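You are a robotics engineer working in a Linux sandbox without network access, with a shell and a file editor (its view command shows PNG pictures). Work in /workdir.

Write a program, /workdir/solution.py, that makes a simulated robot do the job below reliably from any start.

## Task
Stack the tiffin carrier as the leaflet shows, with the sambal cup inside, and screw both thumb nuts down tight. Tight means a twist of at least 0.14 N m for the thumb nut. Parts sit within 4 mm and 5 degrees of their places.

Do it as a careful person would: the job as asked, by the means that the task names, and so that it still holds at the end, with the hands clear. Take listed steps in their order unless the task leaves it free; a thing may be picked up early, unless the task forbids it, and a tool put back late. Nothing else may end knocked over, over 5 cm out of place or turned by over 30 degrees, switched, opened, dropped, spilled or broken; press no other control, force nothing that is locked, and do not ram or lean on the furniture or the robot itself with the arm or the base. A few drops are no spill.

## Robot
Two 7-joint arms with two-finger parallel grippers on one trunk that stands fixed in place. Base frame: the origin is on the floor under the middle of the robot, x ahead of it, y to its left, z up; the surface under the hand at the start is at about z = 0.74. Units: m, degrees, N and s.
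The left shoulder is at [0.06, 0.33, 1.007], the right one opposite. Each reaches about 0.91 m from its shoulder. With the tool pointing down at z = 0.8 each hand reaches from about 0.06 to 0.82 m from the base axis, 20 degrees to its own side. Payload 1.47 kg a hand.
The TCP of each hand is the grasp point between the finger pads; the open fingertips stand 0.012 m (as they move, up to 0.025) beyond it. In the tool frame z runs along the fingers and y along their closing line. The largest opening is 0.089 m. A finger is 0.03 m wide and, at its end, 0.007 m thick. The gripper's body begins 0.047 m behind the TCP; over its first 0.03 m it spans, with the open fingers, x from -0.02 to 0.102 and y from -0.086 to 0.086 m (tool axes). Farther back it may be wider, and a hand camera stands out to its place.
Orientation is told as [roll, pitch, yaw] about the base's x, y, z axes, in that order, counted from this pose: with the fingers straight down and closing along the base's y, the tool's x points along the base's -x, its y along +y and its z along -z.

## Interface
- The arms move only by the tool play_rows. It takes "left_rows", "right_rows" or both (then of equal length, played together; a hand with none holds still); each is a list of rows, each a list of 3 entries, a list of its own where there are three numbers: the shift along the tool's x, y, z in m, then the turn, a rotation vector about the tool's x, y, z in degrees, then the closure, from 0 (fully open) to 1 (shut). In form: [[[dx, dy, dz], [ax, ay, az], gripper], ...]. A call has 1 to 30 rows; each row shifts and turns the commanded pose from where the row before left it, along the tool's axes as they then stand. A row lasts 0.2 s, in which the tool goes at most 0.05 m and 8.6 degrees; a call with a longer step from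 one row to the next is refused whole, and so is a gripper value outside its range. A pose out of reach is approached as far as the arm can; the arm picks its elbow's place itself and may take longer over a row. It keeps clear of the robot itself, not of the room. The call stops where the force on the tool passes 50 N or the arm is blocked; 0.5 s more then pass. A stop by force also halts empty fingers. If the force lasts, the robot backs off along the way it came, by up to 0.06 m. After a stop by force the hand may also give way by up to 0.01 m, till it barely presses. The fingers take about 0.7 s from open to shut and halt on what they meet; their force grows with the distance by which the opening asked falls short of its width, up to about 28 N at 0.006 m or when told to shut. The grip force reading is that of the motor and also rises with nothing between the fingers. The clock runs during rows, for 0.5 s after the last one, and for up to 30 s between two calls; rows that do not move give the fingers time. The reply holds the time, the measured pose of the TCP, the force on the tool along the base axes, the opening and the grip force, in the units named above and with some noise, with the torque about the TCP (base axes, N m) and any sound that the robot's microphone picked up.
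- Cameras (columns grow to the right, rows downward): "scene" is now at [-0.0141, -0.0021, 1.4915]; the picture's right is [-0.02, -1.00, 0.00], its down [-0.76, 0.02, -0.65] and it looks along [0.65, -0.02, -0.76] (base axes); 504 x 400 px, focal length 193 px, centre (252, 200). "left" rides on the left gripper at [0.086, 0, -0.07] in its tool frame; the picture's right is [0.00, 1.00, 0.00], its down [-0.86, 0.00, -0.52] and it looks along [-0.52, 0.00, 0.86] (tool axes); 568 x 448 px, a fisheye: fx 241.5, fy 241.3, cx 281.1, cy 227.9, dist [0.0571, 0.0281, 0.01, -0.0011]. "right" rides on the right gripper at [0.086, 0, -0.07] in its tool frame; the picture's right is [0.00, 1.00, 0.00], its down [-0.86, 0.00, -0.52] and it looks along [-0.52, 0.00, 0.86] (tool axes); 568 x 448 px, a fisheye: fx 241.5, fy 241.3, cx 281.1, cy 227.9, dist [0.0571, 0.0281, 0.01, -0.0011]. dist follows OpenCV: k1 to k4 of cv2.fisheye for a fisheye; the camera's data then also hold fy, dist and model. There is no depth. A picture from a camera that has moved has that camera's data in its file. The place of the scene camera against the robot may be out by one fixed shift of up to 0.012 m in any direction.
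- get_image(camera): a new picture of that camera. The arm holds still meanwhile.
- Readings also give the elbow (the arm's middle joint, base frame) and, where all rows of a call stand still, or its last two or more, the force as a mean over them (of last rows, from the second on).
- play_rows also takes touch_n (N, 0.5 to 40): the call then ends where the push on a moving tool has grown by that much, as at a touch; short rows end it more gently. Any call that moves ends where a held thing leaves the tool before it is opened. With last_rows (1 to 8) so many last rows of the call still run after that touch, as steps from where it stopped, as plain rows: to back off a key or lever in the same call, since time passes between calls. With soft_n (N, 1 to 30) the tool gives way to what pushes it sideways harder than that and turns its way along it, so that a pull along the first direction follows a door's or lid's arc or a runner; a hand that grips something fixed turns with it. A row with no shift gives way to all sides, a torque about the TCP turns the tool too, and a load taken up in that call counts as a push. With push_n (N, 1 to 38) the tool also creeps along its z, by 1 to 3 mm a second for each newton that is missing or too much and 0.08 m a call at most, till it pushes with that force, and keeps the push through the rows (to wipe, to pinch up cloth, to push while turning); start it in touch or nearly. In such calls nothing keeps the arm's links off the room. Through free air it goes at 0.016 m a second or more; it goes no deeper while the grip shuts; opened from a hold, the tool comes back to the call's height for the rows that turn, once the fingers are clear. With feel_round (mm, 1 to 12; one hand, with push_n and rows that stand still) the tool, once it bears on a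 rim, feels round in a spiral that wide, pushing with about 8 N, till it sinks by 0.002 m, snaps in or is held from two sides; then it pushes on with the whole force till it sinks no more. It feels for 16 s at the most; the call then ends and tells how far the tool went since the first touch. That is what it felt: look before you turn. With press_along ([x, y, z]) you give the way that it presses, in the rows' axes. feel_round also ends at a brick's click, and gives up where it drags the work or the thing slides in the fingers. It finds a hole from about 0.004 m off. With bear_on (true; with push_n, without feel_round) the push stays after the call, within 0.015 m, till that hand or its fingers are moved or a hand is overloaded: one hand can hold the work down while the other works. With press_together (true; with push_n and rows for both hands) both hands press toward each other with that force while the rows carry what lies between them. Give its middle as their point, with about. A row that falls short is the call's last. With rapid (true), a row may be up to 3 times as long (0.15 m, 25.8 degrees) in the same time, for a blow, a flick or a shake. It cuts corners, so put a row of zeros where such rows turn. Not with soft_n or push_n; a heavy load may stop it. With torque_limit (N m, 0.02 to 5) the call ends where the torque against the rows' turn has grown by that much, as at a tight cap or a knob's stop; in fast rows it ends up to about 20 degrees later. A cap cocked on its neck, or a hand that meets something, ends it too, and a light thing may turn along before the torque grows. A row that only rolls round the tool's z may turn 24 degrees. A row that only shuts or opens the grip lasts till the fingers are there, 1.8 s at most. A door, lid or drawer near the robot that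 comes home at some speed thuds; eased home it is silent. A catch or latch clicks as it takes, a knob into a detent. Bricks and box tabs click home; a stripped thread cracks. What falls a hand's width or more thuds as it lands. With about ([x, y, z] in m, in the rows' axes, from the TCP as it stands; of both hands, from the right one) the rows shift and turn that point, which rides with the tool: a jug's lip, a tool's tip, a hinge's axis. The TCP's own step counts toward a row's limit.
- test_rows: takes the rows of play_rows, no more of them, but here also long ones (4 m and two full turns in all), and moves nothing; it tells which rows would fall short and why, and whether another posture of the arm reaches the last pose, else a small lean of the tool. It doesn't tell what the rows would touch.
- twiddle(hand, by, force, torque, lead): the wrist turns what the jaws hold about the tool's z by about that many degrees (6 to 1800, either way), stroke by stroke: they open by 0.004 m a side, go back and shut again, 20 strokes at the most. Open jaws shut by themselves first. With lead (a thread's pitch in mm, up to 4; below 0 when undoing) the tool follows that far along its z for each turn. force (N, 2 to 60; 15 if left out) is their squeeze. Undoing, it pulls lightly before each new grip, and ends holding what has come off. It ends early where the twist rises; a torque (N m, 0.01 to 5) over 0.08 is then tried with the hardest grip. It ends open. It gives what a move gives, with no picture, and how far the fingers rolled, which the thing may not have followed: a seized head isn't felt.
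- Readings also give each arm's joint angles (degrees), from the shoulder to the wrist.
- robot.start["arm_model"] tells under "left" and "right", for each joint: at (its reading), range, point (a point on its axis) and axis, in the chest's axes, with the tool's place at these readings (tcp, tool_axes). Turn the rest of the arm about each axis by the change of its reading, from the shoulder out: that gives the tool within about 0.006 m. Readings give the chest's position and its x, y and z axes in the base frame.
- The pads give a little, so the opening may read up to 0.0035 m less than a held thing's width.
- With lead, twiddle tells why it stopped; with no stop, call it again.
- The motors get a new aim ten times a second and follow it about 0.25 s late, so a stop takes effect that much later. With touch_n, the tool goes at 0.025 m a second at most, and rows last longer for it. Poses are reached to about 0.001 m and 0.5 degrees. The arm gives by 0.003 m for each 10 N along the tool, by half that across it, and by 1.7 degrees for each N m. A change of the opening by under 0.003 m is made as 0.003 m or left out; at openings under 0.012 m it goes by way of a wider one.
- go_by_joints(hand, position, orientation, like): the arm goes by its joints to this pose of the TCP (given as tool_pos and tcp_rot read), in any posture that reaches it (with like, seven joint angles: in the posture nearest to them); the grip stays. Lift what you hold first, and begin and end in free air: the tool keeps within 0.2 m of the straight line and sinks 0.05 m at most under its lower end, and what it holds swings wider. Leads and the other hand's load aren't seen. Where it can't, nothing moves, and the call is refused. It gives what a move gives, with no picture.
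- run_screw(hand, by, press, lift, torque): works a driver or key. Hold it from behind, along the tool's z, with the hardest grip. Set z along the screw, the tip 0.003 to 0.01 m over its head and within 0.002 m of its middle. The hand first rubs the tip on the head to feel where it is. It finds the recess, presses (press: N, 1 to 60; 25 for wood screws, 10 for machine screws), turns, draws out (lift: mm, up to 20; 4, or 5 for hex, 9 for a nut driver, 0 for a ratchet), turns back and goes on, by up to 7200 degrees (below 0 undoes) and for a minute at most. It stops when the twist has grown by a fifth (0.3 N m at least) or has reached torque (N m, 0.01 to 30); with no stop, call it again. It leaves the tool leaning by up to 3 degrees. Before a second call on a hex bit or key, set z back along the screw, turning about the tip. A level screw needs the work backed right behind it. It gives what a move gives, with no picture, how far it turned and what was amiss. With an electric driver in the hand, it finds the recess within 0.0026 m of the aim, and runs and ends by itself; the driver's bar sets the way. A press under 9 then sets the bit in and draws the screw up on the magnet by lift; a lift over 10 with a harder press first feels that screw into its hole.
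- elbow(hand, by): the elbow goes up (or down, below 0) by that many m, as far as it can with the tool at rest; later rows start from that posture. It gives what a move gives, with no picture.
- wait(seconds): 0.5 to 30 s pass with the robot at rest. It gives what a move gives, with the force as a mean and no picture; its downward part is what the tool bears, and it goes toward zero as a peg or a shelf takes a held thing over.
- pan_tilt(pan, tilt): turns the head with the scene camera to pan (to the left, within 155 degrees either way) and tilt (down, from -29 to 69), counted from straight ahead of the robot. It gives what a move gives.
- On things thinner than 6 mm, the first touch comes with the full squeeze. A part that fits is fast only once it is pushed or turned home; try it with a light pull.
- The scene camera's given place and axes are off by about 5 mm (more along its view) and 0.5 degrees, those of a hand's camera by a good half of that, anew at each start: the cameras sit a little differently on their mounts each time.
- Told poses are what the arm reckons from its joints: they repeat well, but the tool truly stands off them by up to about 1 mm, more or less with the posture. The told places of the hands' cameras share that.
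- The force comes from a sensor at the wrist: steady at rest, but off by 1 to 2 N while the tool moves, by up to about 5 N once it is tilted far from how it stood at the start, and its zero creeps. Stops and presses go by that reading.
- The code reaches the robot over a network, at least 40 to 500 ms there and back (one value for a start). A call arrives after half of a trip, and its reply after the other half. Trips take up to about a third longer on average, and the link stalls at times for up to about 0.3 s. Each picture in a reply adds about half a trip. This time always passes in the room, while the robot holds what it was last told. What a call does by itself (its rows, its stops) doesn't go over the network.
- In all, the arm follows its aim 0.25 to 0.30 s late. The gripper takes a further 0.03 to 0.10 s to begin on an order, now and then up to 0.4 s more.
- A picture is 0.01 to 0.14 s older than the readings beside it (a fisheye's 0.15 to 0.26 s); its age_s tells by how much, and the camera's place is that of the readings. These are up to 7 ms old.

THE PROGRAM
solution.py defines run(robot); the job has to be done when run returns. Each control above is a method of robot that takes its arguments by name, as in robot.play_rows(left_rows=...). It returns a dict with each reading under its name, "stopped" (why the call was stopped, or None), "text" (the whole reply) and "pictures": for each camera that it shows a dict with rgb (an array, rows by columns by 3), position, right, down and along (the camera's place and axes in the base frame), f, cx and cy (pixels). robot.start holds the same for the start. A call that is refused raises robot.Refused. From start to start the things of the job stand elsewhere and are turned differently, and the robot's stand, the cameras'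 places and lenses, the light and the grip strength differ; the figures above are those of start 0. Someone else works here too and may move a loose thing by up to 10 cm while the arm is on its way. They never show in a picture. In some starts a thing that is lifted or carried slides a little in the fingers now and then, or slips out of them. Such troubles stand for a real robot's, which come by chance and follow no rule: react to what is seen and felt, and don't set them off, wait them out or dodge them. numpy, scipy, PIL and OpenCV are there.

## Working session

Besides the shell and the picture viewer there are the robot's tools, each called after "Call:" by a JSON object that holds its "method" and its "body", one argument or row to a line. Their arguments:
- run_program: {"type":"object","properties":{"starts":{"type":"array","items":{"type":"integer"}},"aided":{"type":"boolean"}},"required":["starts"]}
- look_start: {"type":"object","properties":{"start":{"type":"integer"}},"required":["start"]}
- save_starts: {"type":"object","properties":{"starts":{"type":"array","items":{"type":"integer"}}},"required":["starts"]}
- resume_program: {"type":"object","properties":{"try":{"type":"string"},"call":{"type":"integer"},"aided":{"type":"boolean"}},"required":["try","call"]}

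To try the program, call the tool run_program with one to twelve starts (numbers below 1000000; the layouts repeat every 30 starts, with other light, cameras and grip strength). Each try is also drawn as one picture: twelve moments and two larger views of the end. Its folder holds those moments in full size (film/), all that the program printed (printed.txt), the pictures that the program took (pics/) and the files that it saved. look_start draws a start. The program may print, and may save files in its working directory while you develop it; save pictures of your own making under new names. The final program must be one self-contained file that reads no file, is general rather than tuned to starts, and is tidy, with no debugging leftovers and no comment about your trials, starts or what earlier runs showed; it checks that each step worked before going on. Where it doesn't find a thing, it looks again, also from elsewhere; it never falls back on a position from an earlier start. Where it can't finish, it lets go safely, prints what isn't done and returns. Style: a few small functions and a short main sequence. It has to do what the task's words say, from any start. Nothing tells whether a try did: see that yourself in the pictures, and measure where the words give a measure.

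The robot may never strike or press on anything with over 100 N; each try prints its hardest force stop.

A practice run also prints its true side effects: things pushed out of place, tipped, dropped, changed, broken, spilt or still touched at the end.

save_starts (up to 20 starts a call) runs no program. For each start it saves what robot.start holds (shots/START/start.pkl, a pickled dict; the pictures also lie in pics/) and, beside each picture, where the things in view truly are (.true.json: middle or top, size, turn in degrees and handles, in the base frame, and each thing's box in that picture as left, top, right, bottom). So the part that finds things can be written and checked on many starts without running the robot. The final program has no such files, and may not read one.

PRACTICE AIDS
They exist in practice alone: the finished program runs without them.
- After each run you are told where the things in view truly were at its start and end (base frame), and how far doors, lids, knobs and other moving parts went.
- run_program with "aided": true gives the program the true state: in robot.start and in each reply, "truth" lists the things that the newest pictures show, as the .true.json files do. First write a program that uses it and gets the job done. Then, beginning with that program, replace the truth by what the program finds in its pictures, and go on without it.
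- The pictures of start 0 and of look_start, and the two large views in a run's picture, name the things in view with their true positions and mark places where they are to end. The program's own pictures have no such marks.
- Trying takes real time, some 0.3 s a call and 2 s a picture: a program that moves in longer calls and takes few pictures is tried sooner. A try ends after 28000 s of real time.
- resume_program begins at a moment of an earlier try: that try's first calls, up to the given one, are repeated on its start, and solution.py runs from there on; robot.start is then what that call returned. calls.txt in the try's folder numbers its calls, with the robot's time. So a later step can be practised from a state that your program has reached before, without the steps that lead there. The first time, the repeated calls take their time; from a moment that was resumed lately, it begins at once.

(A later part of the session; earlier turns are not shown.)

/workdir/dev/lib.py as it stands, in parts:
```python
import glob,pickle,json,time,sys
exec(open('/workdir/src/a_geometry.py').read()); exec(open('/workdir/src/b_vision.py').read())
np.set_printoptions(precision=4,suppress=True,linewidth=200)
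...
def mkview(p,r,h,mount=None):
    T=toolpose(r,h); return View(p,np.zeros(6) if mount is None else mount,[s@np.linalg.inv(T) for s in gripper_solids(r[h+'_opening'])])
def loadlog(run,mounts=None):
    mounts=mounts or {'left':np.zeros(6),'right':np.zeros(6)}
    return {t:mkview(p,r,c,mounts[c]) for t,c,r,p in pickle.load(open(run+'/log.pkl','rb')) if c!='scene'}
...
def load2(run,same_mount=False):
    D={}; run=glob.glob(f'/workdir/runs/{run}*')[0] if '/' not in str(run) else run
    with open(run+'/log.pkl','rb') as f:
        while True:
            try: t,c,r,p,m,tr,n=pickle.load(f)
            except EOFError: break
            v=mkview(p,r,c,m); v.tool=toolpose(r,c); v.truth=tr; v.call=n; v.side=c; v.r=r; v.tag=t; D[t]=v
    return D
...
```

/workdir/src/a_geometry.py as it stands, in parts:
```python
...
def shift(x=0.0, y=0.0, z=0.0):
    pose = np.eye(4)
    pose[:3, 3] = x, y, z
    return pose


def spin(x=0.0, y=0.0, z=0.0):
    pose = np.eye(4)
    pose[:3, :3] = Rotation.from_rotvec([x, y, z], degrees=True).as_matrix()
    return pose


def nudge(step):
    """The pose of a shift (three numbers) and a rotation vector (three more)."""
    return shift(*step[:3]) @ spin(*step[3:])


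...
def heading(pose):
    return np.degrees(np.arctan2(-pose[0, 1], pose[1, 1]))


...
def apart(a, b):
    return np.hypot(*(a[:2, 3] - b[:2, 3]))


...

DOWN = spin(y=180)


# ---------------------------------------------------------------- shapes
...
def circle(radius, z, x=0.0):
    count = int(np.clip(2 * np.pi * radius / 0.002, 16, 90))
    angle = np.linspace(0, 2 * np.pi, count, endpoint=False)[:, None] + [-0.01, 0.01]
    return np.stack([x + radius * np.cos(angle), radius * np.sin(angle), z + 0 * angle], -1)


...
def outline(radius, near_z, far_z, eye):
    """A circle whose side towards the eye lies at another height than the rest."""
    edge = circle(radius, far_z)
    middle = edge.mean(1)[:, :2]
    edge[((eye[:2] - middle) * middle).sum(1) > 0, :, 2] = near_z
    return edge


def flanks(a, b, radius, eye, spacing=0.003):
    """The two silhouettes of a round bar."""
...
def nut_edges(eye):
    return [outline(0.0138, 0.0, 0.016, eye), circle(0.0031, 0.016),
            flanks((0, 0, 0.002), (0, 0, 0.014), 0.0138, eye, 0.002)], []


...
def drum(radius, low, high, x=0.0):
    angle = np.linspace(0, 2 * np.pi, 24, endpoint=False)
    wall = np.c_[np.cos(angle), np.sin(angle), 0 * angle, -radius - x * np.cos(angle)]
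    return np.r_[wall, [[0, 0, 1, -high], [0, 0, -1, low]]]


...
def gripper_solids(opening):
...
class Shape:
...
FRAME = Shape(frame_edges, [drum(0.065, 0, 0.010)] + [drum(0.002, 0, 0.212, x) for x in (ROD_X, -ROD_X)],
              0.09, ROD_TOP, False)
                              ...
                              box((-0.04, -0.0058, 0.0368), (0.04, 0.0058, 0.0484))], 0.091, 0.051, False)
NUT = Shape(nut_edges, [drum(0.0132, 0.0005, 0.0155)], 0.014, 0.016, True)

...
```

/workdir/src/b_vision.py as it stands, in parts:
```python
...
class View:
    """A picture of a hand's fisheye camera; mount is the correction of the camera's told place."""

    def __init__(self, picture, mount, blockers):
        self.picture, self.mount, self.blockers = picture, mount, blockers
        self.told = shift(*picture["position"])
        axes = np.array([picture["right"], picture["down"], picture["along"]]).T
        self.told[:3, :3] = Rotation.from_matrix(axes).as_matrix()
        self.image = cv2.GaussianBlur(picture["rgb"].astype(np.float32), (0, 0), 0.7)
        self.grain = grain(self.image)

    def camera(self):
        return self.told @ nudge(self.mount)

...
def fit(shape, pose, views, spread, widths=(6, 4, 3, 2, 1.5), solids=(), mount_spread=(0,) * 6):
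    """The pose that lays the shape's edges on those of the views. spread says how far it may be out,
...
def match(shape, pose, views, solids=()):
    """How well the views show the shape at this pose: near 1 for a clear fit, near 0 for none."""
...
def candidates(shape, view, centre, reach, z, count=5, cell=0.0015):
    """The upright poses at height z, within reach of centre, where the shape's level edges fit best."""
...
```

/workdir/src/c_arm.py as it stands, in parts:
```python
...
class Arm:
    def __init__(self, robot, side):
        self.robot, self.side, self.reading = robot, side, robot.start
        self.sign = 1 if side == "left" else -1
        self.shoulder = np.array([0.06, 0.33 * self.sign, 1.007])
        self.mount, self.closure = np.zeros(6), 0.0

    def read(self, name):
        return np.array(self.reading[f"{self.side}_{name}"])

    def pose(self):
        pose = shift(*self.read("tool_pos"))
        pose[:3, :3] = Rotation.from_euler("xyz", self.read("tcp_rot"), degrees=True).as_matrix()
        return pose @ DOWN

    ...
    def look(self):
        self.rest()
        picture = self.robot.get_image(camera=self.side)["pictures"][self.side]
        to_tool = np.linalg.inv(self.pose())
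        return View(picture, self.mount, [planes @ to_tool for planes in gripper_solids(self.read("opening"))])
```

View /workdir/view/a.png

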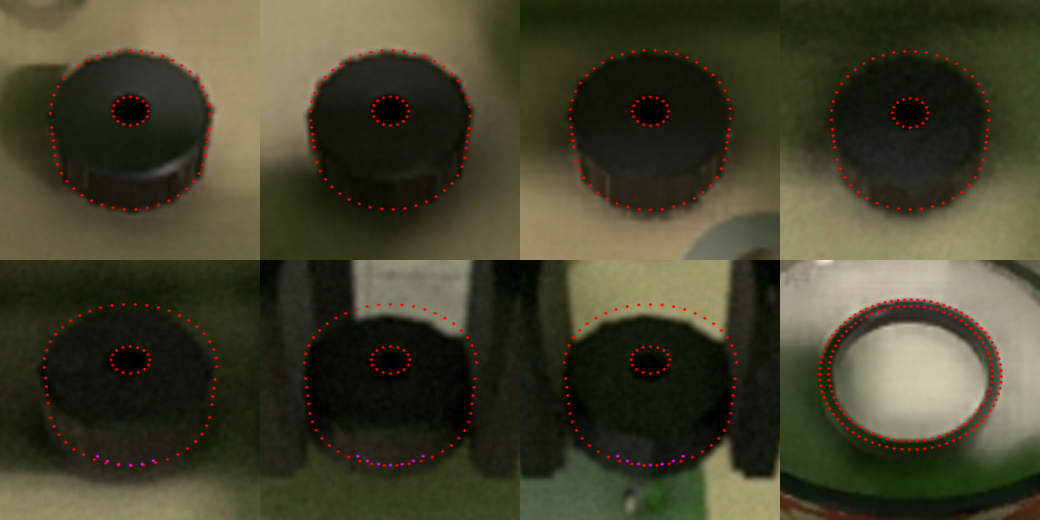

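```bash
cd /workdir; python3 - <<'E'
s=open('src/a_geometry.py').read()
s=s.replace('''    return [outline(0.0138, 0.0, 0.016, eye), circle(0.0031, 0.016),
            flanks((0, 0, 0.002), (0, 0, 0.014), 0.0138, eye, 0.002)], []''','''    return [outline(0.0138, 0.0055, 0.016, eye), circle(0.0031, 0.016),
            flanks((0, 0, 0.007), (0, 0, 0.015), 0.0138, eye, 0.002)], []''')
s=s.replace("NUT = Shape(nut_edges, [drum(0.0132, 0.0005, 0.0155)]","NUT = Shape(nut_edges, [drum(0.0132, 0.006, 0.0155)]")
s=s.replace('''DOWN = spin(y=180)
''','''DOWN = spin(y=180)
CAMERA = shift(0.086, 0, -0.07) @ spin(y=-31) @ spin(z=90)
''')
open('src/a_geometry.py','w').write(s)
s=open('src/b_vision.py').read()
s=s.replace('''    def __init__(self, picture, mount, blockers):
        self.picture, self.mount, self.blockers = picture, mount, blockers
        self.told = shift(*picture["position"])
        axes = np.array([picture["right"], picture["down"], picture["along"]]).T
        self.told[:3, :3] = Rotation.from_matrix(axes).as_matrix()
''','''    def __init__(self, picture, tool, opening, mount):
        self.picture, self.told, self.mount = picture, tool @ CAMERA, mount
        self.blockers = [planes @ np.linalg.inv(tool) for planes in gripper_solids(opening)]
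''')
open('src/b_vision.py','w').write(s)
s=open('src/c_arm.py').read()
s=s.replace('''        to_tool = np.linalg.inv(self.pose())
        return View(picture, self.mount, [planes @ to_tool for planes in gripper_solids(self.read("opening"))])
''','''        return View(picture, self.pose(), self.read("opening"), self.mount)
''')
open('src/c_arm.py','w').write(s)
s=open('dev/lib.py').read()
s=s.replace("return View(p,np.zeros(6) if mount is None else mount,[s@np.linalg.inv(T) for s in gripper_solids(r[h+'_opening'])])","return View(p,T,r[h+'_opening'],np.zeros(6) if mount is None else mount)")
open('dev/lib.py','w').write(s)
E
cd dev; cat > t6.py <<'E'
from lib import *
print(CAMERA)
D=loadlog('/workdir/runs/004_start0'); D.update(load2('007'))
TRUE=np.array([1.25e-3,-2.9e-3,-.9e-3,.05,.78,.08]); F=shift(.5524,-.0757,.74)@spin(z=25.7)
rng=np.random.default_rng(0)
def single(v,T0):
    best=None
    for T in candidates(FRAME,v,T0[:3,3],.03,.74,2):
        T=fit(FRAME,T,[v],[.005,.005,.006,0,0,3]); m=match(FRAME,T,[v])
        if best is None or m>best[0]: best=m,T
    return best[1]
def A(vs,T0): return fit(FRAME,T0,vs,[.01,.01,.0005,0,0,3],(10,8,6,5,4,3,2,1.5,1.5),mount_spread=[.003,.003,.004]+[.5]*3)
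def B(vs,T0):
    Ts=[single(v,T0) for v in vs]
    M=np.concatenate([np.c_[np.eye(3)[:,:2],-v.camera()[:3,:3]] for v in vs])
    x=np.linalg.lstsq(M,np.concatenate([T[:3,3]-[0,0,.74] for T in Ts]),rcond=None)[0]
    vs[0].mount[:3]+=x[2:]
    return fit(FRAME,shift(x[0],x[1],.74)@spin(z=heading(Ts[1])),vs,[.004,.004,.0005,0,0,2],(5,4,3,3,2,2,1.5,1.5),mount_spread=[.003,.003,.003]+[.5]*3)
def C(vs,T0):
    m=vs[0].mount; best=None
    for d in [(0,0,0)]+[tuple(s*.004*np.eye(3)[i]) for i in range(3) for s in (1,-1)]:
        m[:]=np.r_[d,0,0,0]; T=fit(FRAME,T0,vs,[.01,.01,.0005,0,0,3],(8,6,5,4,3,2,1.5,1.5),mount_spread=[.003,.003,.004]+[.5]*3); s=match(FRAME,T,vs)
        if best is None or s>best[0]: best=s,T,m.copy()
    m[:]=best[2]; return best[1]
for names in (['calr-90','calr0','calr90'],['frame64','frame154','frame244'],['frame0','frame154','frame244']):
    vs=[D[k] for k in names]
    for v in vs:
        if not hasattr(v,'t0'): v.t0=v.told.copy()
    out={f.__name__:[] for f in (A,B,C)}
    for i in range(12):
        e=rng.normal(size=6)*[.0025,.0025,.004,.4,.4,.4]; T0=shift(*rng.normal(size=2)*.004)@F@spin(z=rng.normal()*1.5)
        for f in (A,B,C):
            m=np.zeros(6)
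            for v in vs: v.told=v.t0@nudge(TRUE)@np.linalg.inv(nudge(e)); v.mount=m
            t=time.time(); T=f(vs,T0); cam=np.linalg.inv(CAMERA@nudge(e))@(CAMERA@nudge(m))
            tcp=np.linalg.inv(CAMERA)@np.array([0,0,.02,1])
            out[f.__name__].append((np.linalg.norm(cam@tcp-tcp)*1000,match(FRAME,T,vs),apart(T,F)*1000,time.time()-t))
    for k,o in out.items(): o=np.array(o); print(names[0],k,'err',o[:,0].round(1),'minmatch',o[:,1].min().round(2),'pos',o[:,2].max().round(1),'t',o[:,3].mean().round(1))
E
python3 t6.py
```

```text
[[ 0.     -0.8572 -0.515   0.086 ]
 [ 1.      0.      0.      0.    ]
 [ 0.     -0.515   0.8572 -0.07  ]
 [ 0.      0.      0.      1.    ]]
calr-90 A err [0.3 0.3 0.6 0.3 4.5 0.5 1.5 1.9 0.6 0.4 0.6 1.6] minmatch 0.48 pos 3.6 t 0.2
calr-90 B err [0.5 0.5 0.6 0.5 0.6 0.6 0.5 0.7 0.2 0.2 0.3 0.5] minmatch 0.72 pos 0.2 t 0.5
calr-90 C err [0.6 0.6 0.5 0.4 0.5 0.2 0.3 1.8 1.8 0.3 0.6 0.3] minmatch 0.58 pos 1.2 t 1.3
frame64 A err [0.5 0.4 1.  0.4 0.4 0.8 0.5 1.4 0.4 4.3 0.4 0.4] minmatch 0.43 pos 5.2 t 0.2
frame64 B err [0.4 0.4 0.2 0.4 0.4 0.4 0.2 0.4 0.3 0.4 0.2 0.5] minmatch 0.73 pos 0.1 t 0.5
frame64 C err [0.4 0.2 0.5 0.3 0.4 3.2 2.6 2.6 0.3 3.2 0.5 0.4] minmatch 0.42 pos 5.9 t 1.3
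frame0 A err [0.9 2.3 4.4 0.6 2.2 0.4 0.7 0.6 0.5 1.4 0.4 0.4] minmatch 0.31 pos 6.4 t 0.2
frame0 B err [0.7 0.4 6.8 0.5 0.5 0.5 0.4 0.5 0.4 0.6 0.5 0.4] minmatch 0.47 pos 0.2 t 0.5
frame0 C err [0.5 4.8 4.3 0.6 5.6 0.4 0.6 0.7 0.5 4.5 0.6 0.5] minmatch 0.38 pos 6.6 t 1.2
```

```bash
cd /workdir/dev; python3 - <<'E'
s=open('t6.py').read()
s=s[:s.index('def single')]+'''
def single(v,T0,sz,tl=0):
    best=None
    for T in candidates(FRAME,v,T0[:3,3],.03,.74,2):
        T=fit(FRAME,T,[v],[.005,.005,sz,tl,tl,3]); m=match(FRAME,T,[v])
        if best is None or m>best[0]: best=m,T
    return best[1]
def mk(sz,W,twice=False,tl=0):
    def B(vs,T0):
        for _ in range(1+twice):
            Ts=[single(v,T0,sz,tl) for v in vs]
            M=np.concatenate([np.c_[np.eye(3)[:,:2],-v.camera()[:3,:3]] for v in vs])
            x=np.linalg.lstsq(M,np.concatenate([T[:3,3]-[0,0,.74] for T in Ts]),rcond=None)[0]
            vs[0].mount[:3]+=x[2:]
            T0=fit(FRAME,shift(x[0],x[1],.74)@spin(z=heading(Ts[1])),vs,[.004,.004,.0005,0,0,2],W,mount_spread=[.003,.003,.003]+[.5]*3)
        return T0
    return B
FS={'z6':mk(.006,(5,4,3,3,2,2,1.5,1.5)),'z6w8':mk(.006,(8,6,5,4,3,2,1.5,1.5)),'z0':mk(0,(8,6,5,4,3,2,1.5,1.5)),'z6twice':mk(.006,(6,4,3,2,1.5),True),'z6tl':mk(.006,(6,5,4,3,2,2,1.5,1.5),False,.5)}
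out={k:[] for k in FS}
for names in (['calr-90','calr0','calr90'],['frame64','frame154','frame244'],['frame0','frame154','frame244']):
    vs=[D[k] for k in names]
    for v in vs:
        if not hasattr(v,'t0'): v.t0=v.told.copy()
    for i in range(25):
        e=rng.normal(size=6)*[.003,.003,.005,.45,.45,.45]; T0=shift(*rng.normal(size=2)*.004)@F@spin(z=rng.normal()*1.5)
        for k,f in FS.items():
            m=np.zeros(6)
            for v in vs: v.told=v.t0@nudge(TRUE)@np.linalg.inv(nudge(e)); v.mount=m
            T=f(vs,T0); cam=np.linalg.inv(CAMERA@nudge(e))@(CAMERA@nudge(m))
            tcp=np.linalg.inv(CAMERA)@np.array([0,0,.02,1])
            out[k].append((np.linalg.norm(cam@tcp-tcp)*1000,match(FRAME,T,vs),apart(T,F)*1000))
for k,o in out.items(): o=np.array(o); print(k,'median',np.median(o[:,0]).round(2),'bad',o[o[:,0]>1].round(2).tolist())
'''
open('t6b.py','w').write(s)
E
python3 t6b.py
```

```text
[[ 0.     -0.8572 -0.515   0.086 ]
 [ 1.      0.      0.      0.    ]
 [ 0.     -0.515   0.8572 -0.07  ]
 [ 0.      0.      0.      1.    ]]
z6 median 0.46 bad [[7.05, 0.52, 0.1], [4.66, 0.49, 0.3]]
z6w8 median 0.42 bad [[1.39, 0.65, 0.06]]
z0 median 0.44 bad [[2.7, 0.61, 0.07], [2.22, 0.62, 0.2], [1.07, 0.66, 0.07]]
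z6twice median 0.41 bad [[3.44, 0.5, 0.26]]
z6tl median 0.44 bad [[2.03, 0.63, 0.09]]
```

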